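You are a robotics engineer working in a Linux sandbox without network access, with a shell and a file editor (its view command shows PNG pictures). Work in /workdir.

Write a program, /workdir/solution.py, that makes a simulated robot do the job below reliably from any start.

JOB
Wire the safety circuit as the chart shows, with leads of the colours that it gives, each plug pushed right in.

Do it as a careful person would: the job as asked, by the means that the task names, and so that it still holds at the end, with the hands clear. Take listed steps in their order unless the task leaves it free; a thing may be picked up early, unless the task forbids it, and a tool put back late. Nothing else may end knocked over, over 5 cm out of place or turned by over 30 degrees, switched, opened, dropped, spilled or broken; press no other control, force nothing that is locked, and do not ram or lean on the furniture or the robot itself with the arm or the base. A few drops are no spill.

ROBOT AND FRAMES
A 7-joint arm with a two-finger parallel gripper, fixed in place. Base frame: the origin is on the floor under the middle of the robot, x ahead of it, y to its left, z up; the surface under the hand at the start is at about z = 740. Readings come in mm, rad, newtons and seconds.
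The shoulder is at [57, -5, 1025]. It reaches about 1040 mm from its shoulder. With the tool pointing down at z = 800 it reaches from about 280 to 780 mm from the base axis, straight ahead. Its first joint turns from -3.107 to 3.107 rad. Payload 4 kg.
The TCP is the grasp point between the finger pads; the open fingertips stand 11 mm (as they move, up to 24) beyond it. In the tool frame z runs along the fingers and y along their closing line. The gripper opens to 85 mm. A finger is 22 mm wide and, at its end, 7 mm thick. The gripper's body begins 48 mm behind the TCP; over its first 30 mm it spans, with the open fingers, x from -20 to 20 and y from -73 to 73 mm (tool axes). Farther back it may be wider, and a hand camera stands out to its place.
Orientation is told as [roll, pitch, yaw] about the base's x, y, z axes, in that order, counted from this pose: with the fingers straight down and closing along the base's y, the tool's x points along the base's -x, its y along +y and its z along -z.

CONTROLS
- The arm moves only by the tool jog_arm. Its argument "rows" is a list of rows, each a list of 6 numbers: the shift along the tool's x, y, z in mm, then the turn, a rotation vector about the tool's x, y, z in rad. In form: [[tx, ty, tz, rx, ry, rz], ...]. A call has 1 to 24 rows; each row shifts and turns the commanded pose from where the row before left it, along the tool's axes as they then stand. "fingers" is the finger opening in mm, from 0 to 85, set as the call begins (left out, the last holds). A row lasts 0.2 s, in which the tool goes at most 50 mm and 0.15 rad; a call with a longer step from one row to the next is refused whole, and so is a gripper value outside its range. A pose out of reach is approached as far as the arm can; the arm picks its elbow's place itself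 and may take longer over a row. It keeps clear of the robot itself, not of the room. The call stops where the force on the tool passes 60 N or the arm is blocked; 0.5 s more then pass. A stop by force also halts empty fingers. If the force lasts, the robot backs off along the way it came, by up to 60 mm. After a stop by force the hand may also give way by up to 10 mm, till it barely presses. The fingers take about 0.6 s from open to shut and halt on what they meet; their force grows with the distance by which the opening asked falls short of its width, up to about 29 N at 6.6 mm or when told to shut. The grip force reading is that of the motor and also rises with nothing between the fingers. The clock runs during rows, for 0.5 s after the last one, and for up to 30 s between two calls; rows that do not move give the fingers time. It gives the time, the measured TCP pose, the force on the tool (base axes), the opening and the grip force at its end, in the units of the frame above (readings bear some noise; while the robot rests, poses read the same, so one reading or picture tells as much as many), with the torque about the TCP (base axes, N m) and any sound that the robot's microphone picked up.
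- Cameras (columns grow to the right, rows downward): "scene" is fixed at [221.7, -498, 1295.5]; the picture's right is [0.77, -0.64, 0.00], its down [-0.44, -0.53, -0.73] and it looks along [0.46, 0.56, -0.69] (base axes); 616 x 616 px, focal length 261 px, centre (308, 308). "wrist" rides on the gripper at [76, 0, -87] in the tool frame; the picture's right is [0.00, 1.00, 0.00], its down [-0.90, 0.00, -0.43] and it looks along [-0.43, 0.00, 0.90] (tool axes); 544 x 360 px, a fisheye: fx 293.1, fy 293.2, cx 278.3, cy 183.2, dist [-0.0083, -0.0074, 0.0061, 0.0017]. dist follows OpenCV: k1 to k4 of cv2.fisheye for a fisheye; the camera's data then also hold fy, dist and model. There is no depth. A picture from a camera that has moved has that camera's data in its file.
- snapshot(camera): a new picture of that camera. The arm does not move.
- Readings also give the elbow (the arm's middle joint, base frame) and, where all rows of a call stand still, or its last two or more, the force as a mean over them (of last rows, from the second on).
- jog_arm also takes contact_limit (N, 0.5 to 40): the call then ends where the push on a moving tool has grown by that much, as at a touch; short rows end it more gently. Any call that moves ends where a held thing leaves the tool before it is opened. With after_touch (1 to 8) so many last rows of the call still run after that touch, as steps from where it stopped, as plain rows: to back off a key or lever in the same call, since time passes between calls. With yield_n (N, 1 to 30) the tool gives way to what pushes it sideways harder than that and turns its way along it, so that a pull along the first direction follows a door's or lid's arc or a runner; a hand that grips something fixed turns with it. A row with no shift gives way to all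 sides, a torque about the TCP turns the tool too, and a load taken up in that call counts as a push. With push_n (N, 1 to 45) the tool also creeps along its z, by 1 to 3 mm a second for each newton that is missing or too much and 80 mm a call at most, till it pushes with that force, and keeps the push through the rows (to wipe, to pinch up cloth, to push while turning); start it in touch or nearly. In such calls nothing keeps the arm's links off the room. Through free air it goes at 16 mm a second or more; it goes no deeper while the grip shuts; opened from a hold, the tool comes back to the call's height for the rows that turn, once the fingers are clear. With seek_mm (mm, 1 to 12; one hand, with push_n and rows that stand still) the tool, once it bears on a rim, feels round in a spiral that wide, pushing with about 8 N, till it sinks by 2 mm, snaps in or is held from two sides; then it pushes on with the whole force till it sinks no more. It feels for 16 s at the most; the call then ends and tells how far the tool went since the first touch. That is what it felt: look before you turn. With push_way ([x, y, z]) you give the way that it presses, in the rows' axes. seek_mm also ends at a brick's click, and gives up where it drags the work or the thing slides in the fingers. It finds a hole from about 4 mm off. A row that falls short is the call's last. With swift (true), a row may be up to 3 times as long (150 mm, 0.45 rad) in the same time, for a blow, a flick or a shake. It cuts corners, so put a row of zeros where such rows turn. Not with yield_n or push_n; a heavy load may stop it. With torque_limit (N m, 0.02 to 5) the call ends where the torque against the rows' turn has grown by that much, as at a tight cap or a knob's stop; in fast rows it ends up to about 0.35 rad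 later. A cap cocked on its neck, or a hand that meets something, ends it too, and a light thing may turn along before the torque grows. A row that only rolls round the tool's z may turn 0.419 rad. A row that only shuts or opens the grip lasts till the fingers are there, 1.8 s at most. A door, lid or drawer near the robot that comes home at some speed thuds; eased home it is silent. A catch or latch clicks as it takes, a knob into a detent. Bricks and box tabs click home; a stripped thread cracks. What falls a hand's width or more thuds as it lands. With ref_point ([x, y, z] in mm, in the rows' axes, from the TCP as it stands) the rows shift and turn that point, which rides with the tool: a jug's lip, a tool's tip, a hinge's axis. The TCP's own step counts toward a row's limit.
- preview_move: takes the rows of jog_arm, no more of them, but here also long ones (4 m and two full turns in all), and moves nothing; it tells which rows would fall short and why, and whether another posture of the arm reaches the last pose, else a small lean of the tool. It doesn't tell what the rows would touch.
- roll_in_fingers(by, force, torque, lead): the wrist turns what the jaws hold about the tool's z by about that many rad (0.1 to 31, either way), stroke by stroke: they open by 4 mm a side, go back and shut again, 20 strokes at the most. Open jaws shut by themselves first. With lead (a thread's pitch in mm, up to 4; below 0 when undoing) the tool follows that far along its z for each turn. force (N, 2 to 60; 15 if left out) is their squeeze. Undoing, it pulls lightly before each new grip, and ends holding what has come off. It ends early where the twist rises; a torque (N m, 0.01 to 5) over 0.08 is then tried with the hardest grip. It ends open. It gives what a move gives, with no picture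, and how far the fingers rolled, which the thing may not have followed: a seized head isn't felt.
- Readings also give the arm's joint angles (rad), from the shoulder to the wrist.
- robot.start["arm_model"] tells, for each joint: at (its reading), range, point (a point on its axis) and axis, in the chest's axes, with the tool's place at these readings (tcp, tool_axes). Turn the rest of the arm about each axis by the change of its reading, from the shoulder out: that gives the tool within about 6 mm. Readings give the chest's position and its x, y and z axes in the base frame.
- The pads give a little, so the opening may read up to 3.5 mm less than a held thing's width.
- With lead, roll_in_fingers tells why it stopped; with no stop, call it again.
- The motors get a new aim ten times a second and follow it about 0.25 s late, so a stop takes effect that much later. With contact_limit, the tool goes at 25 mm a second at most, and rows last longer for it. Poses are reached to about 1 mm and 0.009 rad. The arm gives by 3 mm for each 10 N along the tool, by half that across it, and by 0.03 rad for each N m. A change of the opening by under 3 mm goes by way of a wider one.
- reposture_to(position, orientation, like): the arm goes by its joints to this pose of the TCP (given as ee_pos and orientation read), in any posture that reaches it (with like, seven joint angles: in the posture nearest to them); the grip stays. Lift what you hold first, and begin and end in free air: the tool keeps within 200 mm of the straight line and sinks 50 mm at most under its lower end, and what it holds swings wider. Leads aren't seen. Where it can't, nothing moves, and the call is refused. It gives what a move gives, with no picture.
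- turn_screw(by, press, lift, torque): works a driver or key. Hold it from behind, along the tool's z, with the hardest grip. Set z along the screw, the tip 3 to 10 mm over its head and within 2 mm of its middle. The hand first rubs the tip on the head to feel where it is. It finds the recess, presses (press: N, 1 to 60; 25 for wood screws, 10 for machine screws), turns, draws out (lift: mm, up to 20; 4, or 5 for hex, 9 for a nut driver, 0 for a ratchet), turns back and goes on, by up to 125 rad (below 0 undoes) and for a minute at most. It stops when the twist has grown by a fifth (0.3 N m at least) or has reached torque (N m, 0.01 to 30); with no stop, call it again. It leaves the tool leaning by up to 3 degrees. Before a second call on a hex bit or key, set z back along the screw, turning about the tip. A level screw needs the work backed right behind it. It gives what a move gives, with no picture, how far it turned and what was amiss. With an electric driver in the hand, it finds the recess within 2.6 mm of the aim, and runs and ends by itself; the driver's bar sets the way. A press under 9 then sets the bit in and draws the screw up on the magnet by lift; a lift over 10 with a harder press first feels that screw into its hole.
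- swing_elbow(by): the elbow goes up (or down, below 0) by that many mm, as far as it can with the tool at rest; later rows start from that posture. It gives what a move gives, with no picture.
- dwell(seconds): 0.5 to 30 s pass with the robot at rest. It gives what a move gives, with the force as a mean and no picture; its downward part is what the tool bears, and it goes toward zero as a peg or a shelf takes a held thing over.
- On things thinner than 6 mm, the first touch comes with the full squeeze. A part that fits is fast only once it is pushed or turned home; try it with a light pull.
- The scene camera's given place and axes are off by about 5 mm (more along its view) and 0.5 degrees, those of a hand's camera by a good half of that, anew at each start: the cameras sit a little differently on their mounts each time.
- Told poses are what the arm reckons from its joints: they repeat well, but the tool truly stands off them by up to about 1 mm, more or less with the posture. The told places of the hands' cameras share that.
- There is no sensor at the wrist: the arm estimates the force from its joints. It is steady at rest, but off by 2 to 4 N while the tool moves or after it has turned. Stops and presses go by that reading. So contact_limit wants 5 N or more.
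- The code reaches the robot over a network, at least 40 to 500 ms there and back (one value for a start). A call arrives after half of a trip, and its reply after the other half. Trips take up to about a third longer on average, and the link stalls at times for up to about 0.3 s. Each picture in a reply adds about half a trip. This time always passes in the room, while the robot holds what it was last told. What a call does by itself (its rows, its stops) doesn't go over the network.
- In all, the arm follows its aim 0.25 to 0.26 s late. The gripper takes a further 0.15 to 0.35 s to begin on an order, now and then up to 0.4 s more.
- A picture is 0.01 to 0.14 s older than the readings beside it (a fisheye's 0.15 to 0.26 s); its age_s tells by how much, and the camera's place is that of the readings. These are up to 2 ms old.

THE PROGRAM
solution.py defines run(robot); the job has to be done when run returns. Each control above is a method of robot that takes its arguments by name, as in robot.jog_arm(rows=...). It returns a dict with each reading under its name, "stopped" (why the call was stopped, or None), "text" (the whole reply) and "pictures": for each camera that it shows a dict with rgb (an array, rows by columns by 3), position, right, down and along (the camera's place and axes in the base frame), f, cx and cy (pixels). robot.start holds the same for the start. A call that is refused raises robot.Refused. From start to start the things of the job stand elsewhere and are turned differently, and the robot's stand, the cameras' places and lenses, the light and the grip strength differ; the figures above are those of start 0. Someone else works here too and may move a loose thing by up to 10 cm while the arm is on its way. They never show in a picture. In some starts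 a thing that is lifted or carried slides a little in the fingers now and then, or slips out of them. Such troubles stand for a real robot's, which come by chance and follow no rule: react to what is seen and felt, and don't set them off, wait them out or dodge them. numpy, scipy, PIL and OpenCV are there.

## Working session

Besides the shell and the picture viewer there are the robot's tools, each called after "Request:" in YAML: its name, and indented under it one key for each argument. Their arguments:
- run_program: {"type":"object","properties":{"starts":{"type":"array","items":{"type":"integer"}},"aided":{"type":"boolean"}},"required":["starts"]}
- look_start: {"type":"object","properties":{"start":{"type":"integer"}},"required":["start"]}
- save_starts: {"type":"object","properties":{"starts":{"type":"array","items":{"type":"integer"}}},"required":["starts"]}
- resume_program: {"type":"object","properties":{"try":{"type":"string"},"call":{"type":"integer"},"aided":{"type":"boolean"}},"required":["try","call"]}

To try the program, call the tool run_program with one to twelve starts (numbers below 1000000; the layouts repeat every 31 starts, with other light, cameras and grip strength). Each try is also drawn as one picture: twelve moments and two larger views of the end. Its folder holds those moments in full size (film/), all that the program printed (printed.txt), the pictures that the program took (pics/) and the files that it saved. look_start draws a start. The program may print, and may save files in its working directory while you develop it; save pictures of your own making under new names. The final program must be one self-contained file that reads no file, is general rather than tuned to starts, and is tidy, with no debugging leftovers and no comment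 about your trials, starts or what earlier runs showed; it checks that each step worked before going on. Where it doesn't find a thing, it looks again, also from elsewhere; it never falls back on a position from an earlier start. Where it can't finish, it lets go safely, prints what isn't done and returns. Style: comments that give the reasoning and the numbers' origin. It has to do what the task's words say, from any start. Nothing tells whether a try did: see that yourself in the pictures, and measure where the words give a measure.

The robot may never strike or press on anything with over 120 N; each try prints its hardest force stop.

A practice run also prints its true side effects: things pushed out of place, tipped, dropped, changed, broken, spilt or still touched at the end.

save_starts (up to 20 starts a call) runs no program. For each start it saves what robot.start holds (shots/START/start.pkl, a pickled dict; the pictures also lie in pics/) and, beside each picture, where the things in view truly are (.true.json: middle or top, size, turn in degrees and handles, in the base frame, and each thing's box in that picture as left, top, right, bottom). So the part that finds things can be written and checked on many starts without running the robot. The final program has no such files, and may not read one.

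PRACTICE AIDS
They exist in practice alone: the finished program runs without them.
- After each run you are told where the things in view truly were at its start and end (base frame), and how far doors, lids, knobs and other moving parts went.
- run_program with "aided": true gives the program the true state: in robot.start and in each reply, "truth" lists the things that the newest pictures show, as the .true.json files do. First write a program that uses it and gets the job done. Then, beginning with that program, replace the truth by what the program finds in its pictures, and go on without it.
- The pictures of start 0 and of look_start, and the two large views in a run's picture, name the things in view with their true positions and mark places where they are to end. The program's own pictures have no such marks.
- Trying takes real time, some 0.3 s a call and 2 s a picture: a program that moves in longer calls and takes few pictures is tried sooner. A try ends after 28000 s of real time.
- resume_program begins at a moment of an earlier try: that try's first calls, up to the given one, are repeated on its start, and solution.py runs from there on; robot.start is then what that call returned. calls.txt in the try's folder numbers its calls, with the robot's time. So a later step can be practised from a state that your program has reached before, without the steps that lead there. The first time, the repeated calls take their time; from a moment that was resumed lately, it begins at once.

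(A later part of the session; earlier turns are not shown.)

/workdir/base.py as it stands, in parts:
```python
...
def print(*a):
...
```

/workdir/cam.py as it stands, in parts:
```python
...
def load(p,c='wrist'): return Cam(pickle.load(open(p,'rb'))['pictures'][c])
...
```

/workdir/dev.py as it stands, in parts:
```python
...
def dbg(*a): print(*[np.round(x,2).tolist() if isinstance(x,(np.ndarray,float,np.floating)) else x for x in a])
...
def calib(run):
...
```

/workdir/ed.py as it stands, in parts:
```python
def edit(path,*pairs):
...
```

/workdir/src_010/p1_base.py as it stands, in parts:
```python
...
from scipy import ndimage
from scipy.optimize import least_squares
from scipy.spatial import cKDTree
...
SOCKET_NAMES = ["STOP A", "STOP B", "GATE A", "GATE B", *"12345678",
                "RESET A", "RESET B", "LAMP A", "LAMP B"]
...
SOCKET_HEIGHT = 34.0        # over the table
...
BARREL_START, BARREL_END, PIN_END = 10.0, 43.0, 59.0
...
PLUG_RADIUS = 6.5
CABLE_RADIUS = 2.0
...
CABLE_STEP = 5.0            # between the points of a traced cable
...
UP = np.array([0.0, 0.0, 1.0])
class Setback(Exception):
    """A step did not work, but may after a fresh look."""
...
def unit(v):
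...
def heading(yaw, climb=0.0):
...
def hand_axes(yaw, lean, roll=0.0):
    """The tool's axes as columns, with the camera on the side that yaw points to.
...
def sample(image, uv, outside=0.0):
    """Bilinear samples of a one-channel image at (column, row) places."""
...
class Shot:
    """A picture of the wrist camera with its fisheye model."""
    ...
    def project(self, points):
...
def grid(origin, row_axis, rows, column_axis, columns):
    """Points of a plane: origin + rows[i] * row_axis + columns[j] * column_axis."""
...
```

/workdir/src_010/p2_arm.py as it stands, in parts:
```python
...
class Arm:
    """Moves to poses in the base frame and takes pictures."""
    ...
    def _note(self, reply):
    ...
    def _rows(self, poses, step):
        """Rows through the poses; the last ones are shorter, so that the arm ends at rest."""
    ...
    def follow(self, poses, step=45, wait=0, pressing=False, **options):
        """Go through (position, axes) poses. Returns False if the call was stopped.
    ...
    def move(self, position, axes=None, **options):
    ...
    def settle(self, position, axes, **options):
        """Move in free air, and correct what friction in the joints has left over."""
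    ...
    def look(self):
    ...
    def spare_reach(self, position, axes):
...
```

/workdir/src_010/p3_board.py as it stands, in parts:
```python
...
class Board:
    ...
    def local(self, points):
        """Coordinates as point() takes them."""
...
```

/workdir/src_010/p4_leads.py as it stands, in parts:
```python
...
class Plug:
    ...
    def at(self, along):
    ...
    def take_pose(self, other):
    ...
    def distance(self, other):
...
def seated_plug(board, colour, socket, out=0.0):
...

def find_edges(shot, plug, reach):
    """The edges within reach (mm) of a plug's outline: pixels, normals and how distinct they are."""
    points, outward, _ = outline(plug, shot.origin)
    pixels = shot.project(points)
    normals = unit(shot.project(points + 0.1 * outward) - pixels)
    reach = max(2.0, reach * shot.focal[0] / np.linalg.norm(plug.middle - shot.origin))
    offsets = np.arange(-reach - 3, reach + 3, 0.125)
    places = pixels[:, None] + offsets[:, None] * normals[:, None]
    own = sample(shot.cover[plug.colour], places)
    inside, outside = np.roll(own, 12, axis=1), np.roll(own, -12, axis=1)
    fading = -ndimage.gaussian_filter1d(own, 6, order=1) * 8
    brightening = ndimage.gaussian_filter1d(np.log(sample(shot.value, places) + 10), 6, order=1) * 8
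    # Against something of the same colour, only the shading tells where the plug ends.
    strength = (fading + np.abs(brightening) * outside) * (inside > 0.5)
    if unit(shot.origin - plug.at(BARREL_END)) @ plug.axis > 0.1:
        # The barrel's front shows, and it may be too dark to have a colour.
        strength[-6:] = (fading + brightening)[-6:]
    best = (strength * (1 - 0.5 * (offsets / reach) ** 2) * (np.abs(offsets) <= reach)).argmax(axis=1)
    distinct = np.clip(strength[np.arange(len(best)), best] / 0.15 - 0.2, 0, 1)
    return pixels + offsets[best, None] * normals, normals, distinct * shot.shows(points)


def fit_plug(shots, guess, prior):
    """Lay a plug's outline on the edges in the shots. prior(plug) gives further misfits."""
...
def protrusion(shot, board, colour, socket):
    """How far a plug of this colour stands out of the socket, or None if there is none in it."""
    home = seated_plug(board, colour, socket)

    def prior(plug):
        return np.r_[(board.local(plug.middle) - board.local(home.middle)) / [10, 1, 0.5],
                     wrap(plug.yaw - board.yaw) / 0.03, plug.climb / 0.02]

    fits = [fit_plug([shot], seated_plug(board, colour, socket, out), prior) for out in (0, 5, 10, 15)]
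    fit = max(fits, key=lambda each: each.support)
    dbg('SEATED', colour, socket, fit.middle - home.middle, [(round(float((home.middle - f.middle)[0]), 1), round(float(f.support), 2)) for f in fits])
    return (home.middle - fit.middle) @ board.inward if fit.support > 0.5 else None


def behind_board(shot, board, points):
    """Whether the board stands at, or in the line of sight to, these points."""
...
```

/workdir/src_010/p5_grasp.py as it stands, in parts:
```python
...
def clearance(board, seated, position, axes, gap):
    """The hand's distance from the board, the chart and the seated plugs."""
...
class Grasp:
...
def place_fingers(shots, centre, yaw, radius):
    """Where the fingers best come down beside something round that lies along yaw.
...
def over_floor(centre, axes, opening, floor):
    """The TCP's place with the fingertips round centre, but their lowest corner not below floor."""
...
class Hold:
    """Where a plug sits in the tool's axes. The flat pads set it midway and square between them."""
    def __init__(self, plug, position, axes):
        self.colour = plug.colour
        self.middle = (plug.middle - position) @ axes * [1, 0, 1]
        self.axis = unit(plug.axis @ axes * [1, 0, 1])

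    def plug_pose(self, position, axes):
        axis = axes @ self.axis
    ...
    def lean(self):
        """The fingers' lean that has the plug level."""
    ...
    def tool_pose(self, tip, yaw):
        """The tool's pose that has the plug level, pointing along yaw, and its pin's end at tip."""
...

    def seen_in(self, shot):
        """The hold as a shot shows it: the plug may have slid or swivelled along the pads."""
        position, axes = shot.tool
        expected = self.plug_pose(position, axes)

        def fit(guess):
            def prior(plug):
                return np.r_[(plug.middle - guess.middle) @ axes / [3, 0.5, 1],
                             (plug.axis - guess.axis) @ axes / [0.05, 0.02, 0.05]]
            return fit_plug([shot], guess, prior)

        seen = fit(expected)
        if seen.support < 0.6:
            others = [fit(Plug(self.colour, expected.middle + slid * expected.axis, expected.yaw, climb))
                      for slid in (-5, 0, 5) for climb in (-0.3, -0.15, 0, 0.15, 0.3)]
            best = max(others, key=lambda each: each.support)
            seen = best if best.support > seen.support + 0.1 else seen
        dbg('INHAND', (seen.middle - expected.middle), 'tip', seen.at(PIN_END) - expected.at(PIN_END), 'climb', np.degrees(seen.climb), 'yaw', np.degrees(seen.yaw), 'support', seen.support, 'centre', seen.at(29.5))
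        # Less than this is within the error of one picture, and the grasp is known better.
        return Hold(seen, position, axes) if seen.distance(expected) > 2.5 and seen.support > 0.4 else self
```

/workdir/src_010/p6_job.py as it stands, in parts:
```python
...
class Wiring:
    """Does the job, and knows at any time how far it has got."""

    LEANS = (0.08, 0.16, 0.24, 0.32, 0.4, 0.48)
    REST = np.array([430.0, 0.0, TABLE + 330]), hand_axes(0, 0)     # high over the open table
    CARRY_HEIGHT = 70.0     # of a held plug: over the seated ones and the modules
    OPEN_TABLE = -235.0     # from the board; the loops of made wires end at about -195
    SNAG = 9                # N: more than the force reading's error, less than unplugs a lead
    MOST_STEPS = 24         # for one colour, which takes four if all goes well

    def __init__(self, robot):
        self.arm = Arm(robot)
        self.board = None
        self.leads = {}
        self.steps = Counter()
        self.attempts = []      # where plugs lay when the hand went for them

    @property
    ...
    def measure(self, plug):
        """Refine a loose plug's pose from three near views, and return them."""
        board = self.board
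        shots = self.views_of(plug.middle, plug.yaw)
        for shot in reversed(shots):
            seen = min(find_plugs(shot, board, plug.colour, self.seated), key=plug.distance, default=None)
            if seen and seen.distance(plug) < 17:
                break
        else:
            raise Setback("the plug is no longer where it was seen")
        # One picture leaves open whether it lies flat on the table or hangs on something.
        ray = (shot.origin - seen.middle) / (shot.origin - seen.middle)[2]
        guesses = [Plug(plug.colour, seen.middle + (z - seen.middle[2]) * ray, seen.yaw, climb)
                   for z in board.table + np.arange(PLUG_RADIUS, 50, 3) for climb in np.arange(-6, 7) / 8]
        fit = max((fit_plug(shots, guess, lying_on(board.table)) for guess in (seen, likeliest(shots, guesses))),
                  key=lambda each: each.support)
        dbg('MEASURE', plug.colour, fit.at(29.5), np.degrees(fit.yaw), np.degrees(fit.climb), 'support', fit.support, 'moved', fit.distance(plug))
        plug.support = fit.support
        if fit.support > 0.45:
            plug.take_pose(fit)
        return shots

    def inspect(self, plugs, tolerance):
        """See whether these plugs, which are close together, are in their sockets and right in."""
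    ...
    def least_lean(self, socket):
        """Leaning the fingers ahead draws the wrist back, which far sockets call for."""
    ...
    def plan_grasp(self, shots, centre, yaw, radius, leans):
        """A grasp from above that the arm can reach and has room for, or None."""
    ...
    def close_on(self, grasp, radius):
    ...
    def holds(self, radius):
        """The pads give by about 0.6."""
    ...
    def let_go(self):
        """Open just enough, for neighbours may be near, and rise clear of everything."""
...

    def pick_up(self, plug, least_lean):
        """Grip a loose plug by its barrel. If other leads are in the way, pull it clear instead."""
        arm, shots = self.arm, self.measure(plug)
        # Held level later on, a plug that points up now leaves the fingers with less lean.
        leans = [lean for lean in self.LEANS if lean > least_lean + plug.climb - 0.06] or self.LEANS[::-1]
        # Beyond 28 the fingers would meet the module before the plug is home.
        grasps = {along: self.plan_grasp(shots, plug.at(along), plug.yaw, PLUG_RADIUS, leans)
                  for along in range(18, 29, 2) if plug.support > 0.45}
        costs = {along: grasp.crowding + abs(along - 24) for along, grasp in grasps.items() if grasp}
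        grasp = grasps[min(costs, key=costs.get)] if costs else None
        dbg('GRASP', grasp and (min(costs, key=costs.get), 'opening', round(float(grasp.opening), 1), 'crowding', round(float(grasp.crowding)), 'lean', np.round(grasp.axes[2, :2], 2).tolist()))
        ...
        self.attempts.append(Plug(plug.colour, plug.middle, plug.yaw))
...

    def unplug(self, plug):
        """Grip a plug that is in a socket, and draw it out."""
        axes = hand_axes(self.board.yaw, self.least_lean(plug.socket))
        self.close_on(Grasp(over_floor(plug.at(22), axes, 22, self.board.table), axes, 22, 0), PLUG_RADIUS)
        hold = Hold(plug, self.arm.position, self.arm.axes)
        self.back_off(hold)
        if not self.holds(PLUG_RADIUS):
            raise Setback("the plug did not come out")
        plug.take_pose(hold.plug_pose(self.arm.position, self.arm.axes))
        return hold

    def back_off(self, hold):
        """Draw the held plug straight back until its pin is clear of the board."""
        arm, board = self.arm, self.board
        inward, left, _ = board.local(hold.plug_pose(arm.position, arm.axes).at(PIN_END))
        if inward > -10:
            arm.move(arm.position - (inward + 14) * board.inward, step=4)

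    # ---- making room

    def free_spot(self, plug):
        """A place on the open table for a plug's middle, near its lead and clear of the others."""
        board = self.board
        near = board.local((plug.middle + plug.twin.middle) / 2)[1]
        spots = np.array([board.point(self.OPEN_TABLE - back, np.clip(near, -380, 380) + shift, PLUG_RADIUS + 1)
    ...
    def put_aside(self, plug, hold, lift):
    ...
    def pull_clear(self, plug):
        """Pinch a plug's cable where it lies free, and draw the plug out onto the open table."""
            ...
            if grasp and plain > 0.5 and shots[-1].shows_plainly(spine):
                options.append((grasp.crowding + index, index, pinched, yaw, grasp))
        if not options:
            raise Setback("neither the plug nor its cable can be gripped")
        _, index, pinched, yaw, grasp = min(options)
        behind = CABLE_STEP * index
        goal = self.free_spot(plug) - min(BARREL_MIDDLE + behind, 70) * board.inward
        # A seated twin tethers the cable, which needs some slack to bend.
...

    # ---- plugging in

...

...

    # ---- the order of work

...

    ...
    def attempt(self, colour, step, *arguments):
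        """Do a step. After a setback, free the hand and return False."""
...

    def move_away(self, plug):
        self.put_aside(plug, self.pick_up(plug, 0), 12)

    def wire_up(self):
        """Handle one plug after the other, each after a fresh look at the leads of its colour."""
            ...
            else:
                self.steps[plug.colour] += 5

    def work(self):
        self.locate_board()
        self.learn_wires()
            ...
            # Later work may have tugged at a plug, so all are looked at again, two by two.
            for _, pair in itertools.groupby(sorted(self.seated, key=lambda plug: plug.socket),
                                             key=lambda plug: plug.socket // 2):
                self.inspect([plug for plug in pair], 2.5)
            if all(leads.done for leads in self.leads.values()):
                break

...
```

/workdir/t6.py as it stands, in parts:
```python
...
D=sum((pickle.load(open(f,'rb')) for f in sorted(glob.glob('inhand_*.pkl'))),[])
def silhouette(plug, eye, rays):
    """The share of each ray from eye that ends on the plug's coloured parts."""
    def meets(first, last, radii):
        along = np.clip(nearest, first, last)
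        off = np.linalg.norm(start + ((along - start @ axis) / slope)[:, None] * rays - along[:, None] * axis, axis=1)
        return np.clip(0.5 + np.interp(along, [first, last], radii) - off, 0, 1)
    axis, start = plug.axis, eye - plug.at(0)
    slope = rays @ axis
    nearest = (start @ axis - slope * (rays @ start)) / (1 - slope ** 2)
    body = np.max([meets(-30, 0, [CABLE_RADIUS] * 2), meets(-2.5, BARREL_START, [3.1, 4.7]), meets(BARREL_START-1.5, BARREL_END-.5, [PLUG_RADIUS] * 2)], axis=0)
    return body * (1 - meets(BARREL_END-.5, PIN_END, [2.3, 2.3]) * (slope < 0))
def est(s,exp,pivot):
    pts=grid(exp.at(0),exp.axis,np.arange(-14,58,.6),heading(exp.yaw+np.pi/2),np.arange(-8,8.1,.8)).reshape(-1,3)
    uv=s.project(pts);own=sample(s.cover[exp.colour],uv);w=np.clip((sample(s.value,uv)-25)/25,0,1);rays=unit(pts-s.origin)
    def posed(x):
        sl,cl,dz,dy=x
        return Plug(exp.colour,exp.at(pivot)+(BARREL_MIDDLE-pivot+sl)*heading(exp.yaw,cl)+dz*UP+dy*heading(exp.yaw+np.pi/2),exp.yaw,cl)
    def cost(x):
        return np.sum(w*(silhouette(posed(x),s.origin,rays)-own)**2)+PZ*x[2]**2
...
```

```bash
cd /workdir && cp -r src src_011 && python - <<'EOF'
from ed import edit
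edit('p4_leads.py',
'''    fits = [fit_plug([shot], seated_plug(board, colour, socket, out), prior) for out in (0, 5, 10, 15)]
    fit = max(fits, key=lambda each: each.support)
''','''    fits = [fit_plug([shot], seated_plug(board, colour, socket, out), prior) for out in (0, 4, 8)]
    fit = fit_plug([shot], max(fits, key=lambda each: each.support), prior)
''',
'''    return (home.middle - fit.middle) @ board.inward if fit.support > 0.5 else None
''','''    out = (home.middle - fit.middle) @ board.inward
    # With less than 5 of its pin in the socket, a plug would not stay there.
    return out if fit.support > 0.6 and out < PIN_END - BARREL_END - 5 else None
''',
'''def find_edges(shot, plug, reach):''','''def silhouette(plug, eye, rays):
    """For each ray from eye, whether it meets the plug's colour (0 to 1, soft over 1 mm)."""
    axis, start = plug.axis, eye - plug.at(0)
    slope = rays @ axis + 1e-9
    nearest = (start @ axis - slope * (rays @ start)) / (1 - slope ** 2)

    def meets(span, radii):
        along = np.clip(nearest, *span)
        off = start + ((along - start @ axis) / slope)[:, None] * rays - along[:, None] * axis
        return np.clip(0.5 + np.interp(along, span, radii) - np.linalg.norm(off, axis=1), 0, 1)

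    # Cable, boot and barrel as they show between the fingers, where colour bleeds into the shade.
    body = np.max([meets((-30, 0), (CABLE_RADIUS,) * 2), meets((-2.5, BARREL_START), (3.1, 4.7)),
                   meets((BARREL_START - 1.5, BARREL_END - 0.5), (PLUG_RADIUS,) * 2)], axis=0)
    return body * (1 - meets((BARREL_END - 0.5, PIN_END), (2.3, 2.3)) * (slope < 0))


def find_edges(shot, plug, reach):''')
edit('p1_base.py','import least_squares','import least_squares, minimize')
s=open('src/p5_grasp.py').read()
s=s[:s.index('    def seen_in(self, shot):')]+'''    def check(self, shot, board):
        """Correct the hold if a shot shows that the plug has slid or swivelled along the pads."""
        expected = self.plug_pose(*shot.tool)
        aside = heading(expected.yaw + np.pi / 2)
        points = grid(expected.at(0), expected.axis, np.arange(-14, 58, 0.6),
                      aside, np.arange(-8, 8.1, 0.8)).reshape(-1, 3)
        pixels, rays = shot.project(points), unit(points - shot.origin)
        own = sample(shot.cover[self.colour], pixels)
        # Deep shade tells nothing about colour.
        weight = np.clip(sample(shot.value, pixels) / 25 - 1, 0, 1) * ~behind_board(shot, board, points)

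        def moved(x):
            middle = expected.middle + x[:3] @ [expected.axis, aside, UP]
            return Plug(self.colour, middle, expected.yaw, expected.climb + x[3])

        def misfit(x):
            # A rise looks much like a swivel, but the pads leave little room for it.
            return weight @ (silhouette(moved(x), shot.origin, rays) - own) ** 2 + 3 * x[2] ** 2

        guess = min((np.array([slid, 0, 0, swivel]) for slid in range(-12, 13, 3)
                     for swivel in np.arange(-0.6, 0.8, 0.15)), key=misfit)
        simplex = guess + np.vstack([np.zeros(4), np.diag([1.5, 0.5, 1, 0.08])])
        fit = minimize(misfit, guess, method="Nelder-Mead", options={"initial_simplex": simplex, "maxfev": 150})
        seen = moved(fit.x)
        dbg('INHAND', (seen.middle - expected.middle), 'tip', seen.at(PIN_END) - expected.at(PIN_END), 'climb', np.degrees(seen.climb), 'yaw', np.degrees(seen.yaw), 'support', fit.fun / misfit(np.zeros(4)), 'centre', seen.at(29.5))
        # One picture places the pin to about 1 mm; within three times that, the grasp is known better.
        if (np.linalg.norm(seen.at(PIN_END) - expected.at(PIN_END)) > 3
                and fit.fun < 0.75 * misfit(np.zeros(4))):
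            dbg('SLID')
            self._place(seen, *shot.tool)


'''
open('src/p5_grasp.py','w').write(s)
edit('p5_grasp.py','''        self.colour = plug.colour
        self.middle =''','''        self.colour = plug.colour
        self._place(plug, position, axes)

    def _place(self, plug, position, axes):
        self.middle =''')
s=open('src/p6_job.py').read()
def between(a,b,new):
    global s
    i=s.index(a);j=s.index(b,i);s=s[:i]+new+s[j:]
between('    def pick_up(self','    def unplug(self','''    def visits(self, plug, within):
        """How often the hand has gone for a plug about here."""
        return sum(plug.distance(earlier) < within for earlier in self.visited)

    def take(self, plug, least_lean=0.0):
        """Grip a plug by its barrel. Returns the hold, or None if other things are in the way."""
        if plug.socket is not None:
            return self.unplug(plug)
        arm, shots = self.arm, self.measure(plug)
        # What has once left the plug where it was is not tried twice in a row.
        again = self.visits(plug, 5) % 2
        self.visited.append(Plug(plug.colour, plug.middle, plug.yaw))
        if not plug.support and not again:
            raise Setback("the plug is no longer where it was seen")
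        # Held level later on, a plug that points up now leaves the fingers with less lean.
        leans = [lean for lean in self.LEANS if lean > least_lean + plug.climb - 0.06] or self.LEANS[::-1]
        # Beyond 28 the fingers would meet the module before the plug is home.
        grasps = {along: self.plan_grasp(shots, plug.at(along), plug.yaw, PLUG_RADIUS, leans)
                  for along in range(18, 29, 2) if plug.support > 0.45}
        costs = {along: grasp.crowding + abs(along - 24) for along, grasp in grasps.items() if grasp}
        grasp = grasps[min(costs, key=costs.get)] if costs else None
        dbg('GRASP', grasp and (min(costs, key=costs.get), 'opening', round(float(grasp.opening), 1), 'crowding', round(float(grasp.crowding)), 'lean', np.round(grasp.axes[2, :2], 2).tolist()))
        # 20 square mm are 5 mm of a cable.
        if grasp is None or (grasp.crowding > 20) != again:
            return None
        self.close_on(grasp, PLUG_RADIUS)
        hold = Hold(plug, arm.position, arm.axes)
        # Lifted straight up, the pin would take along a cable that lies across it.
        if place_fingers(shots, plug.at(PIN_END - 11), plug.yaw, PLUG_RADIUS)[2] > 5:
            dbg('UNHOOK')
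            arm.move(arm.position - 22 * heading(plug.yaw) + 3 * UP, step=11, contact_limit=self.SNAG)
        return hold

''')
between('    def unplug(self','    # ---- making room','''    def unplug(self, plug):
        """Grip a plug that is in a socket, and draw it out."""
        arm, axes = self.arm, hand_axes(self.board.yaw, self.least_lean(plug.socket))
        try:
            self.close_on(Grasp(over_floor(plug.at(22), axes, 22, self.board.table), axes, 22, 0), PLUG_RADIUS)
        except Setback:
            if arm.gap < 1:
                plug.socket, plug.home = None, False
            raise
        hold = Hold(plug, arm.position, arm.axes)
        self.back_off(hold)
        if not self.holds(PLUG_RADIUS):
            raise Setback("the plug did not come out")
        plug.take_pose(hold.plug_pose(arm.position, arm.axes))
        return hold

    def back_off(self, hold):
        """Draw the held plug straight back until its pin is clear of the board."""
        arm, board = self.arm, self.board
        inward = board.local(hold.plug_pose(arm.position, arm.axes).at(PIN_END))[0]
        if inward > -10:
            arm.move(arm.position - (inward + self.STAND_OFF) * board.inward, step=4)

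''')
between('    # ---- plugging in','    # ---- the order of work','''    def draw_out(self, plug):
        """Get a plug that cannot be gripped onto the open table: by its twin or its cable, in turn."""
        twin, visits = plug.twin, self.visits(plug, 25)
        # A seated twin is only taken out again once the cable has been tried twice.
        by_twin = visits % 2 if twin.socket is None else not visits % 3
        if by_twin and self.board.local(twin.middle)[0] > self.OPEN_TABLE + 55 and (hold := self.take(twin)):
            dbg('BYTWIN')
            self.put_aside(twin, hold, 30)
        else:
            self.pull_clear(plug)

    def move_away(self, plug):
        if hold := self.take(plug):
            self.put_aside(plug, hold, 12)
        else:
            self.draw_out(plug)

    # ---- plugging in

    def pose_before(self, hold, socket):
        """The tool's pose that has the held plug in front of its socket, if it can go on from there."""
        board, mouth = self.board, self.board.sockets[socket]
        home = hold.tool_pose(mouth + (PIN_END - BARREL_END) * board.inward, board.yaw)
        if (hold.lean > 0.7 or self.arm.spare_reach(*home) < 0
                or clearance(board, self.seated, *home, self.arm.gap) < 1):
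            raise Setback("the plug cannot be pushed home the way that it is held")
        return hold.tool_pose(mouth - self.STAND_OFF * board.inward, board.yaw)

    def carry(self, hold, socket):
        """Lift the held plug over the seated ones, and bring it down in front of its socket."""
        arm, board = self.arm, self.board
        inward, _, height = board.local(hold.plug_pose(arm.position, arm.axes).middle)
        raised = arm.position + (self.CARRY_HEIGHT - height) * UP
        position, axes = self.pose_before(hold, socket)
        poses = [(raised, arm.axes), (raised - max(inward + 47, 0) * board.inward, arm.axes),
                 (position + (self.CARRY_HEIGHT - SOCKET_HEIGHT) * UP, axes), (position, axes)]
        if not arm.follow(poses, step=22, wait=1, contact_limit=self.SNAG) or not self.holds(PLUG_RADIUS):
            raise Setback("the plug snagged on the way" if arm.gap > 1 else "the plug slipped out on the way")

    def insert(self, hold, socket):
        """Feel the pin into the socket and push it home. Returns whether it was heard to snap in."""
        arm, board = self.arm, self.board
        mouth = board.sockets[socket]

        def tip():
            return hold.plug_pose(arm.position, arm.axes).at(PIN_END)

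        def depth():
            return (tip() - mouth) @ board.inward

        def press(point):
            arm.move(*hold.tool_pose(point, board.yaw), step=3, wait=2, pressing=True)

        arm.heard = ""
        # The mouth's chamfer takes a pin that is 2 mm off. The height is the least sure.
        for left, up in ((0, 0), (0, 3), (0, -3), (3, 0), (-3, 0), (0, 6), (0, -6)):
            hold.check(arm.look(), board)
            position, axes = self.pose_before(hold, socket)
            offset = left * board.left + up * UP
            arm.settle(position + offset + (self.STAND_OFF - 5) * board.inward, axes)
            # On the face, these 8 mm only bend the arm, with about 15 N; in the hole they take 5 N.
            press(mouth + offset + 8 * board.inward)
            dbg('PROBE', left, up, 'tip', tip() - mouth, 'F', arm.force)
            if not self.holds(PLUG_RADIUS):
                return False
            if depth() > 3 and -arm.force @ board.inward < 11:
                break
            arm.move(position + offset, axes, step=5, wait=1)
        else:
            raise Setback("the pin did not find the socket")
        aim = tip() - depth() * board.inward
        # The arm gives by 7 mm under the 15 N that it takes.
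        for beyond in (7, 11, 15):
            press(aim + (PIN_END - BARREL_END + beyond) * board.inward)
            dbg('PUSH', beyond, 'tip', tip() - mouth, 'F', arm.force, arm.heard)
            if "snap" in arm.heard or not self.holds(PLUG_RADIUS):
                break
        arm.move(arm.position, arm.axes, pressing=True)
        if "snap" not in arm.heard and depth() < 11:
            raise Setback("the pin did not go in far enough to let go")
        return "snap" in arm.heard

    def plug_in(self, plug, socket):
        arm = self.arm
        dbg('MOVE', plug.colour, self.board.local(plug.middle), '->', socket)
        hold = self.take(plug, self.least_lean(socket))
        if hold is None:
            self.draw_out(plug)
            return
        try:
            self.carry(hold, socket)
            snapped = self.insert(hold, socket)
        except Setback:
            plug.take_pose(hold.plug_pose(arm.position, arm.axes))
            if arm.gap > 1:
                self.back_off(hold)
                self.put_aside(plug, hold, max(self.board.table + 60 - plug.middle[2], 15))
            raise
        self.let_go()
        plug.take_pose(seated_plug(self.board, plug.colour, socket))
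        # Without the snap, the picture alone has to tell.
        self.inspect([plug], self.RIGHT_IN if snapped else self.RIGHT_IN / 2)

''')
between('    def move_away(self, plug):\n        self.put_aside','    def wire_up','')
open('src/p6_job.py','w').write(s)
edit('p6_job.py',
'''    MOST_STEPS = 24         # for one colour, which takes four if all goes well
''','''    STAND_OFF = 14.0        # of a held pin from the board; nearer, a module hides it from the camera
    RIGHT_IN = 1.5          # how far out a plug may seem in a picture when it is home
    MOST_STEPS = 30         # for one colour, which takes four if all goes well
''',
'''        self.attempts = []      # where plugs lay when the hand went for them
''','''        self.visited = []       # where plugs lay when the hand went for them
        self.pinched = []       # where it went for cables
''',
'''        """Refine a loose plug's pose from three near views, and return them."""''',
'''        """Refine a loose plug's pose and support from three near views, and return them."""''',
'''            raise Setback("the plug is no longer where it was seen")
        # One picture''','''            plug.support = 0.0
            return shots
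        # One picture''',
'''                options.append((grasp.crowding + index, index, pinched, yaw, grasp))
''','''                tried = sum(np.linalg.norm((pinched - earlier)[:2]) < 15 for earlier in self.pinched)
                options.append((grasp.crowding + index + 40 * tried, index, pinched, yaw, grasp))
''',
'''        behind = CABLE_STEP * index
''','''        self.pinched.append(pinched)
        behind = CABLE_STEP * index
''',
'''                self.steps[plug.colour] += 5
''','''                self.steps[plug.colour] += 5
                if plug.twin.socket is not None:    # which may have dragged it out of sight
                    self.attempt(plug.colour, self.move_away, plug.twin)
''',
'''            for _, pair in itertools.groupby(sorted(self.seated, key=lambda plug: plug.socket),
                                             key=lambda plug: plug.socket // 2):
                self.inspect([plug for plug in pair], 2.5)
''','''            for first in range(0, len(SOCKET_NAMES), 2):
                if pair := [plug for plug in self.seated if plug.socket in (first, first + 1)]:
                    self.attempt(pair[0].colour, self.inspect, pair, self.RIGHT_IN)
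''')
EOF
cat > inject.py <<'EOF'


# ===== development only: lose or loosen the plug now and then while it is carried
_follow = Arm.follow
_rng = [None]
_PD, _PS = 0.08, 0.25
def _lossy(self, poses, step=45, wait=0, pressing=False, **options):
    if _rng[0] is None:
        _rng[0] = np.random.default_rng(int(abs(self.robot.start["ee_pos"][0] * 1000 + self.robot.start["ee_pos"][1] * 10)) + 1)
    if len(poses) == 4 and options.get("contact_limit") == 9 and 11 < self.gap < 14 and (u := _rng[0].random()) < _PD + _PS:
        rows = self._rows(poses, step)
        k = min(int(_rng[0].integers(2, len(rows) + 1)), 24)
        self.robot.jog_arm(rows=rows[:k], **options)
        g = 18 if u < _PD else float(_rng[0].uniform(12.3, 13.2))
        self.robot.jog_arm(rows=[[0.0] * 6], fingers=g)
        self._note(self.robot.jog_arm(rows=[[0.0] * 6] * 2, fingers=0))
        self._aim = self.position, self.axes
        dbg('INJECT', g, k, len(rows), self.position, self.gap)
        if self.gap < 1:
            return False
        r = self.robot.jog_arm(rows=(rows[k:] + [[0.0] * 6])[:24], **options); self._note(r); self._aim = self.position, self.axes
        return not r["stopped"]
    return _follow(self, poses, step, wait, pressing, **options)
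Arm.follow = _lossy
EOF
EXTRA=inject.py ./mk.sh; python - <<'EOF'
from dev import *
D=pickle.load(open('inhand_009_011.pkl','rb'))
for run,i,a,col,e,t in D:
    if (run,i) in (('011_start2',213),('009_start3',280),('009_start2',366),('011_start7',444),('011_start6',267),('009_start4',266)):
        s=Shot(*a);print(run,i);Hold(Plug(col,e[:3],e[3]),*s.tool).check(s,calib(run)[0])
EOF
```

```text
1657 solution.py
009_start2 366
INHAND [3.85, 0.06, -0.28] tip [3.84, 0.06, 0.6] climb 1.56 yaw -0.04 support 0.43 centre [554.01, -67.76, 772.92]
SLID
009_start3 280
INHAND [0.57, 0.01, -0.46] tip [0.15, 0.02, 4.71] climb 9.16 yaw -0.29 support 0.55 centre [599.86, 70.06, 772.85]
SLID
009_start4 266
INHAND [-0.45, -0.05, -0.4] tip [-0.52, -0.05, 1.68] climb 3.68 yaw 0.09 support 0.8 centre [549.09, -204.82, 772.75]
011_start2 213
INHAND [1.44, -0.34, -0.73] tip [0.17, -0.35, 8.27] climb 16.09 yaw 0.15 support 0.44 centre [551.17, 14.05, 774.18]
SLID
011_start6 267
INHAND [-0.34, 0.05, -0.11] tip [-1.05, 0.05, -6.83] climb -11.94 yaw 0.03 support 0.88 centre [599.99, 268.25, 773.29]
011_start7 444
INHAND [0.33, 0.01, -0.36] tip [0.32, 0.01, -1.31] climb -1.67 yaw -0.03 support 0.75 centre [599.94, -118.41, 773.12]
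```

Request:
run_program:
  starts: [1,2,3,6,9,11,13,14]
  aided: true

```text
start 1: the program ran to its end; ended at 2022 s after 981 calls; force stops 0; side effects: none; picture: runs/012_start1/film.png
truly, at the start (base frame, mm): red lead middle [370.0, 339.0, 743.0]; red plug middle [462.0, 407.0, 746.0], turned -64.0 degrees; red plug middle [479.0, 371.0, 746.0], turned -64.0 degrees; red lead middle [450.0, 340.0, 746.0]; red plug middle [566.0, 335.0, 746.0], turned -116.0 degrees; red plug middle [549.0, 299.0, 746.0], turned -116.0 degrees; yellow lead middle [450.0, 178.0, 743.0]; yellow plug middle [555.0, 224.0, 746.0], turned -77.0 degrees; yellow plug middle [564.0, 185.0, 746.0], turned -77.0 degrees; yellow lead middle [452.0, 117.0, 743.0]; yellow plug middle [564.0, 141.0, 746.0], turned -88.0 degrees; yellow plug middle [565.0, 101.0, 746.0], turned -88.0 degrees; blue lead middle [452.0, 20.0, 746.0]; blue plug middle [563.0, 47.0, 746.0], turned -83.0 degrees; blue plug middle [564.0, 28.0, 746.0], turned -82.0 degrees; blue lead middle [486.0, -25.0, 748.0]
truly, at the end (base frame, mm): red lead middle [528.0, 253.0, 759.0]; red plug middle [630.0, 339.0, 774.0], turned -90.0 degrees; red plug middle [630.0, 169.0, 774.0], turned -90.0 degrees; red lead middle [535.0, 198.0, 762.0]; red plug middle [630.0, 305.0, 774.0], turned -90.0 degrees; red plug middle [630.0, 101.0, 774.0], turned -90.0 degrees; yellow lead middle [522.0, 193.0, 757.0]; yellow plug middle [630.0, 252.0, 774.0], turned -90.0 degrees; yellow plug middle [630.0, 135.0, 774.0], turned -90.0 degrees; yellow lead middle [531.0, 125.0, 762.0]; yellow plug middle [630.0, 218.0, 774.0], turned -90.0 degrees; yellow plug middle [630.0, 33.0, 774.0], turned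 -90.0 degrees; blue lead middle [541.0, -37.0, 764.0]; blue plug middle [630.0, 67.0, 774.0], turned 90.0 degrees; blue plug middle [631.0, -118.0, 774.0], turned 90.0 degrees; blue lead middle [531.0, -88.0, 758.0]
With a blue lead, the plug slipped out on the way.
With a blue lead, the plug slipped out on the way.
With a blue lead, the plug slipped out on the way.
With a blue lead, the plug slipped out on the way.
With a blue lead, the fingers did not shut on what they went for.
With a red lead, the plug slipped out on the way.
With a red lead, the plug slipped out on the way.
With a yellow lead, the plug slipped out on the way.
With a yellow lead, the plug slipped out on the way.
With a yellow lead, the plug slipped out on the way.
With a yellow lead, the plug slipped out on the way.
With a yellow lead, the plug slipped out on the way.
With a yellow lead, the plug slipped out on the way.
With a yellow lead, the plug slipped out on the way.
With a yellow lead, the plug slipped out on the way.
All wires are made, and each plug was seen to be right in.

start 2: the program ran to its end; ended at 973 s after 516 calls; force stops 0; side effects: none; picture: runs/012_start2/film.png
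truly, at the start (base frame, mm): red lead middle [353.0, 510.0, 743.0]; red plug middle [466.0, 489.0, 746.0], turned -111.0 degrees; red plug middle [452.0, 452.0, 746.0], turned -110.0 degrees; red lead middle [410.0, 391.0, 743.0]; red plug middle [524.0, 384.0, 746.0], turned -104.0 degrees; red plug middle [515.0, 345.0, 746.0], turned -104.0 degrees; yellow lead middle [429.0, 230.0, 743.0]; yellow plug middle [536.0, 271.0, 746.0], turned -79.0 degrees; yellow plug middle [544.0, 231.0, 746.0], turned -79.0 degrees; yellow lead middle [411.0, 80.0, 743.0]; yellow plug middle [519.0, 117.0, 746.0], turned -82.0 degrees; yellow plug middle [525.0, 77.0, 746.0], turned -82.0 degrees; blue lead middle [416.0, 0.0, 743.0]; blue plug middle [525.0, 37.0, 746.0], turned -81.0 degrees; blue plug middle [531.0, -2.0, 746.0], turned -81.0 degrees; blue lead middle [414.0, -63.0, 743.0]
truly, at the end (base frame, mm): red lead middle [478.0, 302.0, 760.0]; red plug middle [580.0, 389.0, 774.0], turned -89.0 degrees; red plug middle [580.0, 219.0, 774.0], turned -90.0 degrees; red lead middle [484.0, 253.0, 758.0]; red plug middle [580.0, 355.0, 774.0], turned -90.0 degrees; red plug middle [580.0, 151.0, 774.0], turned -90.0 degrees; yellow lead middle [472.0, 243.0, 758.0]; yellow plug middle [580.0, 302.0, 774.0], turned -90.0 degrees; yellow plug middle [580.0, 185.0, 774.0], turned -90.0 degrees; yellow lead middle [479.0, 176.0, 761.0]; yellow plug middle [580.0, 268.0, 774.0], turned -90.0 degrees; yellow plug middle [580.0, 83.0, 774.0], turned -90.0 degrees; blue lead middle [478.0, 25.0, 763.0]; blue plug middle [580.0, 117.0, 774.0], turned -90.0 degrees; blue plug middle [580.0, -68.0, 774.0], turned -90.0 degrees; blue lead middle [472.0, -42.0, 757.0]
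With a red lead, the plug slipped out on the way.
With a red lead, the plug slipped out on the way.
With a red lead, the plug slipped out on the way.
With a green lead, the plug slipped out on the way.
With a green lead, the plug slipped out on the way.
All wires are made, and each plug was seen to be right in.

start 3: the program ran to its end; ended at 1046 s after 620 calls; force stops 0; side effects: none; picture: runs/012_start3/film.png
truly, at the start (base frame, mm): red lead middle [592.0, 382.0, 743.0]; red plug middle [704.0, 360.0, 746.0], turned -111.0 degrees; red plug middle [689.0, 323.0, 746.0], turned -111.0 degrees; red lead middle [390.0, 183.0, 745.0]; red plug middle [503.0, 212.0, 746.0], turned -82.0 degrees; red plug middle [500.0, 179.0, 746.0], turned -85.0 degrees; yellow lead middle [405.0, 139.0, 743.0]; yellow plug middle [519.0, 121.0, 746.0], turned -109.0 degrees; yellow plug middle [504.0, 85.0, 746.0], turned -104.0 degrees; yellow lead middle [416.0, -1.0, 743.0]; yellow plug middle [529.0, 17.0, 746.0], turned -91.0 degrees; yellow plug middle [528.0, -23.0, 746.0], turned -91.0 degrees; blue lead middle [405.0, -112.0, 743.0]; blue plug middle [511.0, -67.0, 746.0], turned -77.0 degrees; blue plug middle [520.0, -106.0, 746.0], turned -77.0 degrees; blue lead middle [387.0, -233.0, 743.0]
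truly, at the end (base frame, mm): red lead middle [528.0, 152.0, 759.0]; red plug middle [630.0, 239.0, 774.0], turned -90.0 degrees; red plug middle [630.0, 69.0, 774.0], turned -90.0 degrees; red lead middle [533.0, 102.0, 765.0]; red plug middle [630.0, 205.0, 774.0], turned -90.0 degrees; red plug middle [630.0, 1.0, 774.0], turned -90.0 degrees; yellow lead middle [522.0, 94.0, 757.0]; yellow plug middle [630.0, 152.0, 774.0], turned -90.0 degrees; yellow plug middle [630.0, 35.0, 774.0], turned -90.0 degrees; yellow lead middle [530.0, 27.0, 759.0]; yellow plug middle [630.0, 118.0, 774.0], turned -90.0 degrees; yellow plug middle [630.0, -67.0, 774.0], turned -90.0 degrees; blue lead middle [530.0, -122.0, 763.0]; blue plug middle [631.0, -33.0, 774.0], turned -90.0 degrees; blue plug middle [631.0, -218.0, 774.0], turned -90.0 degrees; blue lead middle [522.0, -192.0, 757.0]
With a blue lead, the plug slipped out on the way.
With a blue lead, the plug slipped out on the way.
With a blue lead, the plug slipped out on the way.
With a yellow lead, the plug slipped out on the way.
With a red lead, the plug slipped out on the way.
With a blue lead, the plug slipped out on the way.
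With a green lead, the plug slipped out on the way.
All wires are made, and each plug was seen to be right in.

start 6: the program ran to its end; ended at 1609 s after 906 calls; force stops 0; side effects: none; picture: runs/012_start6/film.png
truly, at the start (base frame, mm): red lead middle [437.0, 474.0, 743.0]; red plug middle [551.0, 475.0, 746.0], turned -100.0 degrees; red plug middle [544.0, 435.0, 746.0], turned -100.0 degrees; red lead middle [470.0, 365.0, 743.0]; red plug middle [584.0, 359.0, 746.0], turned -103.0 degrees; red plug middle [575.0, 320.0, 746.0], turned -103.0 degrees; yellow lead middle [457.0, 239.0, 744.0]; yellow plug middle [569.0, 275.0, 746.0], turned -80.0 degrees; yellow plug middle [568.0, 233.0, 746.0], turned -83.0 degrees; yellow lead middle [471.0, 192.0, 744.0]; yellow plug middle [580.0, 159.0, 746.0], turned -113.0 degrees; yellow plug middle [566.0, 128.0, 746.0], turned -114.0 degrees; blue lead middle [445.0, 40.0, 743.0]; blue plug middle [559.0, 37.0, 746.0], turned -101.0 degrees; blue plug middle [552.0, -2.0, 746.0], turned -101.0 degrees; blue lead middle [418.0, -73.0, 743.0]
truly, at the end (base frame, mm): red lead middle [528.0, 303.0, 759.0]; red plug middle [630.0, 389.0, 774.0], turned -90.0 degrees; red plug middle [630.0, 219.0, 774.0], turned -90.0 degrees; red lead middle [551.0, 259.0, 779.0]; red plug middle [630.0, 355.0, 774.0], turned -90.0 degrees; red plug middle [630.0, 151.0, 774.0], turned -90.0 degrees; yellow lead middle [524.0, 236.0, 756.0]; yellow plug middle [630.0, 302.0, 774.0], turned -90.0 degrees; yellow plug middle [630.0, 185.0, 774.0], turned -90.0 degrees; yellow lead middle [549.0, 179.0, 761.0]; yellow plug middle [630.0, 83.0, 774.0], turned -91.0 degrees; yellow plug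 middle [630.0, 268.0, 774.0], turned 90.0 degrees; blue lead middle [528.0, 25.0, 763.0]; blue plug middle [630.0, 117.0, 774.0], turned -90.0 degrees; blue plug middle [630.0, -68.0, 774.0], turned -90.0 degrees; blue lead middle [522.0, -45.0, 758.0]
With a yellow lead, the plug slipped out on the way.
With a yellow lead, the plug slipped out on the way.
With a yellow lead, the plug slipped out on the way.
With a red lead, the plug cannot be pushed home the way that it is held.
With a red lead, the plug slipped out on the way.
With a red lead, a finger came down on something.
With a blue lead, the plug slipped out on the way.
With a blue lead, the plug slipped out on the way.
With a blue lead, the plug slipped out on the way.
With a green lead, the plug slipped out on the way.
With a green lead, the plug slipped out on the way.
With a blue lead, the plug slipped out on the way.
With a blue lead, the plug cannot be pushed home the way that it is held.
With a blue lead, the plug slipped out on the way.
With a blue lead, the plug slipped out on the way.
All wires are made, and each plug was seen to be right in.

start 9: the program ran to its end; ended at 1959 s after 1082 calls; force stops 0; side effects: none; picture: runs/012_start9/film.png
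truly, at the start (base frame, mm): red lead middle [433.0, 404.0, 743.0]; red plug middle [532.0, 460.0, 746.0], turned -71.0 degrees; red plug middle [546.0, 423.0, 746.0], turned -71.0 degrees; red lead middle [453.0, 310.0, 743.0]; red plug middle [555.0, 361.0, 746.0], turned -74.0 degrees; red plug middle [566.0, 322.0, 746.0], turned -74.0 degrees; yellow lead middle [422.0, 229.0, 744.0]; yellow plug middle [536.0, 269.0, 746.0], turned -79.0 degrees; yellow plug middle [526.0, 239.0, 747.0], turned -70.0 degrees; yellow lead middle [467.0, 179.0, 745.0]; yellow plug middle [579.0, 186.0, 746.0], turned -98.0 degrees; yellow plug middle [580.0, 149.0, 746.0], turned -97.0 degrees; blue lead middle [436.0, 8.0, 744.0]; blue plug middle [531.0, 75.0, 746.0], turned -61.0 degrees; blue plug middle [539.0, 49.0, 746.0], turned -60.0 degrees; blue lead middle [471.0, -40.0, 744.0]
truly, at the end (base frame, mm): red lead middle [528.0, 303.0, 759.0]; red plug middle [630.0, 389.0, 774.0], turned -90.0 degrees; red plug middle [630.0, 219.0, 774.0], turned -90.0 degrees; red lead middle [534.0, 250.0, 758.0]; red plug middle [630.0, 355.0, 774.0], turned -89.0 degrees; red plug middle [630.0, 151.0, 774.0], turned -90.0 degrees; yellow lead middle [522.0, 240.0, 762.0]; yellow plug middle [630.0, 185.0, 774.0], turned 89.0 degrees; yellow plug middle [630.0, 302.0, 774.0], turned 91.0 degrees; yellow lead middle [478.0, 85.0, 754.0]; yellow plug middle [415.0, -46.0, 746.0], turned -15.0 degrees; yellow plug middle [630.0, 83.0, 774.0], turned 90.0 degrees; blue lead middle [529.0, 18.0, 761.0]; blue plug middle [630.0, 117.0, 774.0], turned -89.0 degrees; blue plug middle [630.0, -68.0, 774.0], turned -90.0 degrees; blue lead middle [532.0, -45.0, 760.0]
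With a blue lead, the plug slipped out on the way.
With a red lead, the plug slipped out on the way.
With a red lead, the plug slipped out on the way.
With a blue lead, the plug slipped out on the way.
With a red lead, the plug slipped out on the way.
With a yellow lead, the plug slipped out on the way.
With a yellow lead, the plug slipped out on the way.
With a yellow lead, the plug slipped out on the way.
With a yellow lead, the plug slipped out on the way.
With a yellow lead, the plug slipped out on the way.
With a yellow lead, the plug slipped out on the way.
With a yellow lead, neither the plug nor its cable can be gripped.
With a yellow lead, the plug slipped out on the way.
With a green lead, the plug slipped out on the way.
With a green lead, the plug slipped out on the way.
With a green lead, the plug slipped out on the way.
With a green lead, the plug slipped out on the way.
Not done: yellow from GATE B to 5

start 11: the program ran to its end; ended at 904 s after 507 calls; force stops 0; side effects: none; picture: runs/012_start11/film.png
truly, at the start (base frame, mm): red lead middle [554.0, 371.0, 743.0]; red plug middle [655.0, 318.0, 746.0], turned -128.0 degrees; red plug middle [631.0, 286.0, 746.0], turned -128.0 degrees; red lead middle [523.0, 212.0, 743.0]; red plug middle [637.0, 219.0, 746.0], turned -97.0 degrees; red plug middle [632.0, 179.0, 746.0], turned -97.0 degrees; yellow lead middle [477.0, 119.0, 743.0]; yellow plug middle [589.0, 139.0, 746.0], turned -90.0 degrees; yellow plug middle [589.0, 99.0, 746.0], turned -90.0 degrees; yellow lead middle [474.0, -74.0, 743.0]; yellow plug middle [575.0, -19.0, 746.0], turned -73.0 degrees; yellow plug middle [588.0, -57.0, 747.0], turned -74.0 degrees; blue lead middle [519.0, -96.0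, 744.0]; blue plug middle [637.0, -113.0, 746.0], turned -108.0 degrees; blue plug middle [615.0, -151.0, 746.0], turned -104.0 degrees; blue lead middle [509.0, -215.0, 743.0]
truly, at the end (base frame, mm): red lead middle [578.0, 153.0, 760.0]; red plug middle [680.0, 239.0, 774.0], turned -90.0 degrees; red plug middle [680.0, 69.0, 774.0], turned -90.0 degrees; red lead middle [584.0, 104.0, 758.0]; red plug middle [680.0, 205.0, 774.0], turned -90.0 degrees; red plug middle [680.0, 1.0, 774.0], turned -90.0 degrees; yellow lead middle [573.0, 92.0, 760.0]; yellow plug middle [680.0, 152.0, 774.0], turned -90.0 degrees; yellow plug middle [680.0, 35.0, 774.0], turned -90.0 degrees; yellow lead middle [582.0, 24.0, 764.0]; yellow plug middle [680.0, 118.0, 774.0], turned -90.0 degrees; yellow plug middle [680.0, -67.0, 774.0], turned -90.0 degrees; blue lead middle [581.0, -120.0, 762.0]; blue plug middle [680.0, -33.0, 774.0], turned -90.0 degrees; blue plug middle [681.0, -218.0, 774.0], turned -90.0 degrees; blue lead middle [572.0, -192.0, 757.0]
With a red lead, the plug slipped out on the way.
With a red lead, the plug slipped out on the way.
With a green lead, the plug slipped out on the way.
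All wires are made, and each plug was seen to be right in.

start 13: the program ran to its end; ended at 2001 s after 1085 calls; force stops 0; side effects: none; picture: runs/012_start13/film.png
truly, at the start (base frame, mm): red lead middle [559.0, 398.0, 743.0]; red plug middle [668.0, 367.0, 746.0], turned -116.0 degrees; red plug middle [651.0, 331.0, 746.0], turned -116.0 degrees; red lead middle [483.0, 213.0, 743.0]; red plug middle [580.0, 273.0, 746.0], turned -69.0 degrees; red plug middle [595.0, 236.0, 746.0], turned -69.0 degrees; yellow lead middle [545.0, 115.0, 743.0]; yellow plug middle [644.0, 173.0, 746.0], turned -70.0 degrees; yellow plug middle [658.0, 136.0, 746.0], turned -70.0 degrees; yellow lead middle [514.0, 25.0, 743.0]; yellow plug middle [626.0, 51.0, 746.0], turned -87.0 degrees; yellow plug middle [628.0, 11.0, 746.0], turned -87.0 degrees; blue lead middle [581.0, -56.0, 743.0]; blue plug middle [695.0, -41.0, 746.0], turned -92.0 degrees; blue plug middle [693.0, -81.0, 746.0], turned -92.0 degrees; blue lead middle [539.0, -183.0, 743.0]
truly, at the end (base frame, mm): red lead middle [666.0, 225.0, 771.0]; red plug middle [730.0, 289.0, 774.0], turned -90.0 degrees; red plug middle [730.0, 119.0, 774.0], turned -91.0 degrees; red lead middle [632.0, 151.0, 761.0]; red plug middle [730.0, 255.0, 774.0], turned -89.0 degrees; red plug middle [730.0, 51.0, 774.0], turned -91.0 degrees; yellow lead middle [622.0, 143.0, 757.0]; yellow plug middle [730.0, 202.0, 774.0], turned -90.0 degrees; yellow plug middle [730.0, 85.0, 774.0], turned -90.0 degrees; yellow lead middle [630.0, 77.0, 760.0]; yellow plug middle [730.0, 168.0, 774.0], turned -90.0 degrees; yellow plug middle [730.0, -17.0, 774.0], turned -90.0 degrees; blue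 lead middle [629.0, -76.0, 762.0]; blue plug middle [730.0, 17.0, 774.0], turned -90.0 degrees; blue plug middle [730.0, -168.0, 774.0], turned -90.0 degrees; blue lead middle [623.0, -143.0, 755.0]
With a yellow lead, the plug slipped out on the way.
With a yellow lead, the plug slipped out on the way.
With a yellow lead, the plug slipped out on the way.
With a red lead, the plug slipped out on the way.
With a red lead, the plug slipped out on the way.
With a red lead, the plug slipped out on the way.
With a red lead, the plug slipped out on the way.
With a yellow lead, the plug slipped out on the way.
With a yellow lead, the plug slipped out on the way.
With a blue lead, the plug slipped out on the way.
With a green lead, the plug slipped out on the way.
With a green lead, the plug slipped out on the way.
With a blue lead, the plug slipped out on the way.
With a blue lead, the plug slipped out on the way.
With a blue lead, the plug slipped out on the way.
All wires are made, and each plug was seen to be right in.

start 14: the program ran to its end; ended at 1018 s after 565 calls; force stops 0; side effects: none; picture: runs/012_start14/film.png
truly, at the start (base frame, mm): red lead middle [440.0, 411.0, 743.0]; red plug middle [553.0, 428.0, 746.0], turned -92.0 degrees; red plug middle [552.0, 388.0, 746.0], turned -92.0 degrees; red lead middle [401.0, 349.0, 743.0]; red plug middle [514.0, 330.0, 746.0], turned -110.0 degrees; red plug middle [500.0, 292.0, 746.0], turned -110.0 degrees; yellow lead middle [430.0, 241.0, 743.0]; yellow plug middle [544.0, 242.0, 746.0], turned -100.0 degrees; yellow plug middle [537.0, 203.0, 746.0], turned -100.0 degrees; yellow lead middle [420.0, 38.0, 744.0]; yellow plug middle [532.0, 72.0, 746.0], turned -82.0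 degrees; yellow plug middle [531.0, 39.0, 746.0], turned -81.0 degrees; blue lead middle [428.0, -14.0, 744.0]; blue plug middle [541.0, -8.0, 746.0], turned -97.0 degrees; blue plug middle [539.0, -48.0, 746.0], turned -96.0 degrees; blue lead middle [441.0, -120.0, 743.0]
truly, at the end (base frame, mm): red lead middle [528.0, 253.0, 761.0]; red plug middle [630.0, 339.0, 774.0], turned -90.0 degrees; red plug middle [630.0, 169.0, 774.0], turned -90.0 degrees; red lead middle [533.0, 202.0, 762.0]; red plug middle [630.0, 305.0, 774.0], turned -90.0 degrees; red plug middle [630.0, 101.0, 774.0], turned -90.0 degrees; yellow lead middle [522.0, 193.0, 757.0]; yellow plug middle [630.0, 252.0, 774.0], turned -90.0 degrees; yellow plug middle [630.0, 135.0, 774.0], turned -90.0 degrees; yellow lead middle [530.0, 127.0, 759.0]; yellow plug middle [630.0, 218.0, 774.0], turned -90.0 degrees; yellow plug middle [630.0, 33.0, 774.0], turned -90.0 degrees; blue lead middle [529.0, -27.0, 760.0]; blue plug middle [630.0, 67.0, 774.0], turned -90.0 degrees; blue plug middle [630.0, -118.0, 774.0], turned -90.0 degrees; blue lead middle [524.0, -91.0, 757.0]
With a blue lead, the plug slipped out on the way.
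With a blue lead, the plug slipped out on the way.
With a blue lead, the plug slipped out on the way.
With a blue lead, the plug slipped out on the way.
With a green lead, the plug slipped out on the way.
All wires are made, and each plug was seen to be right in.
```

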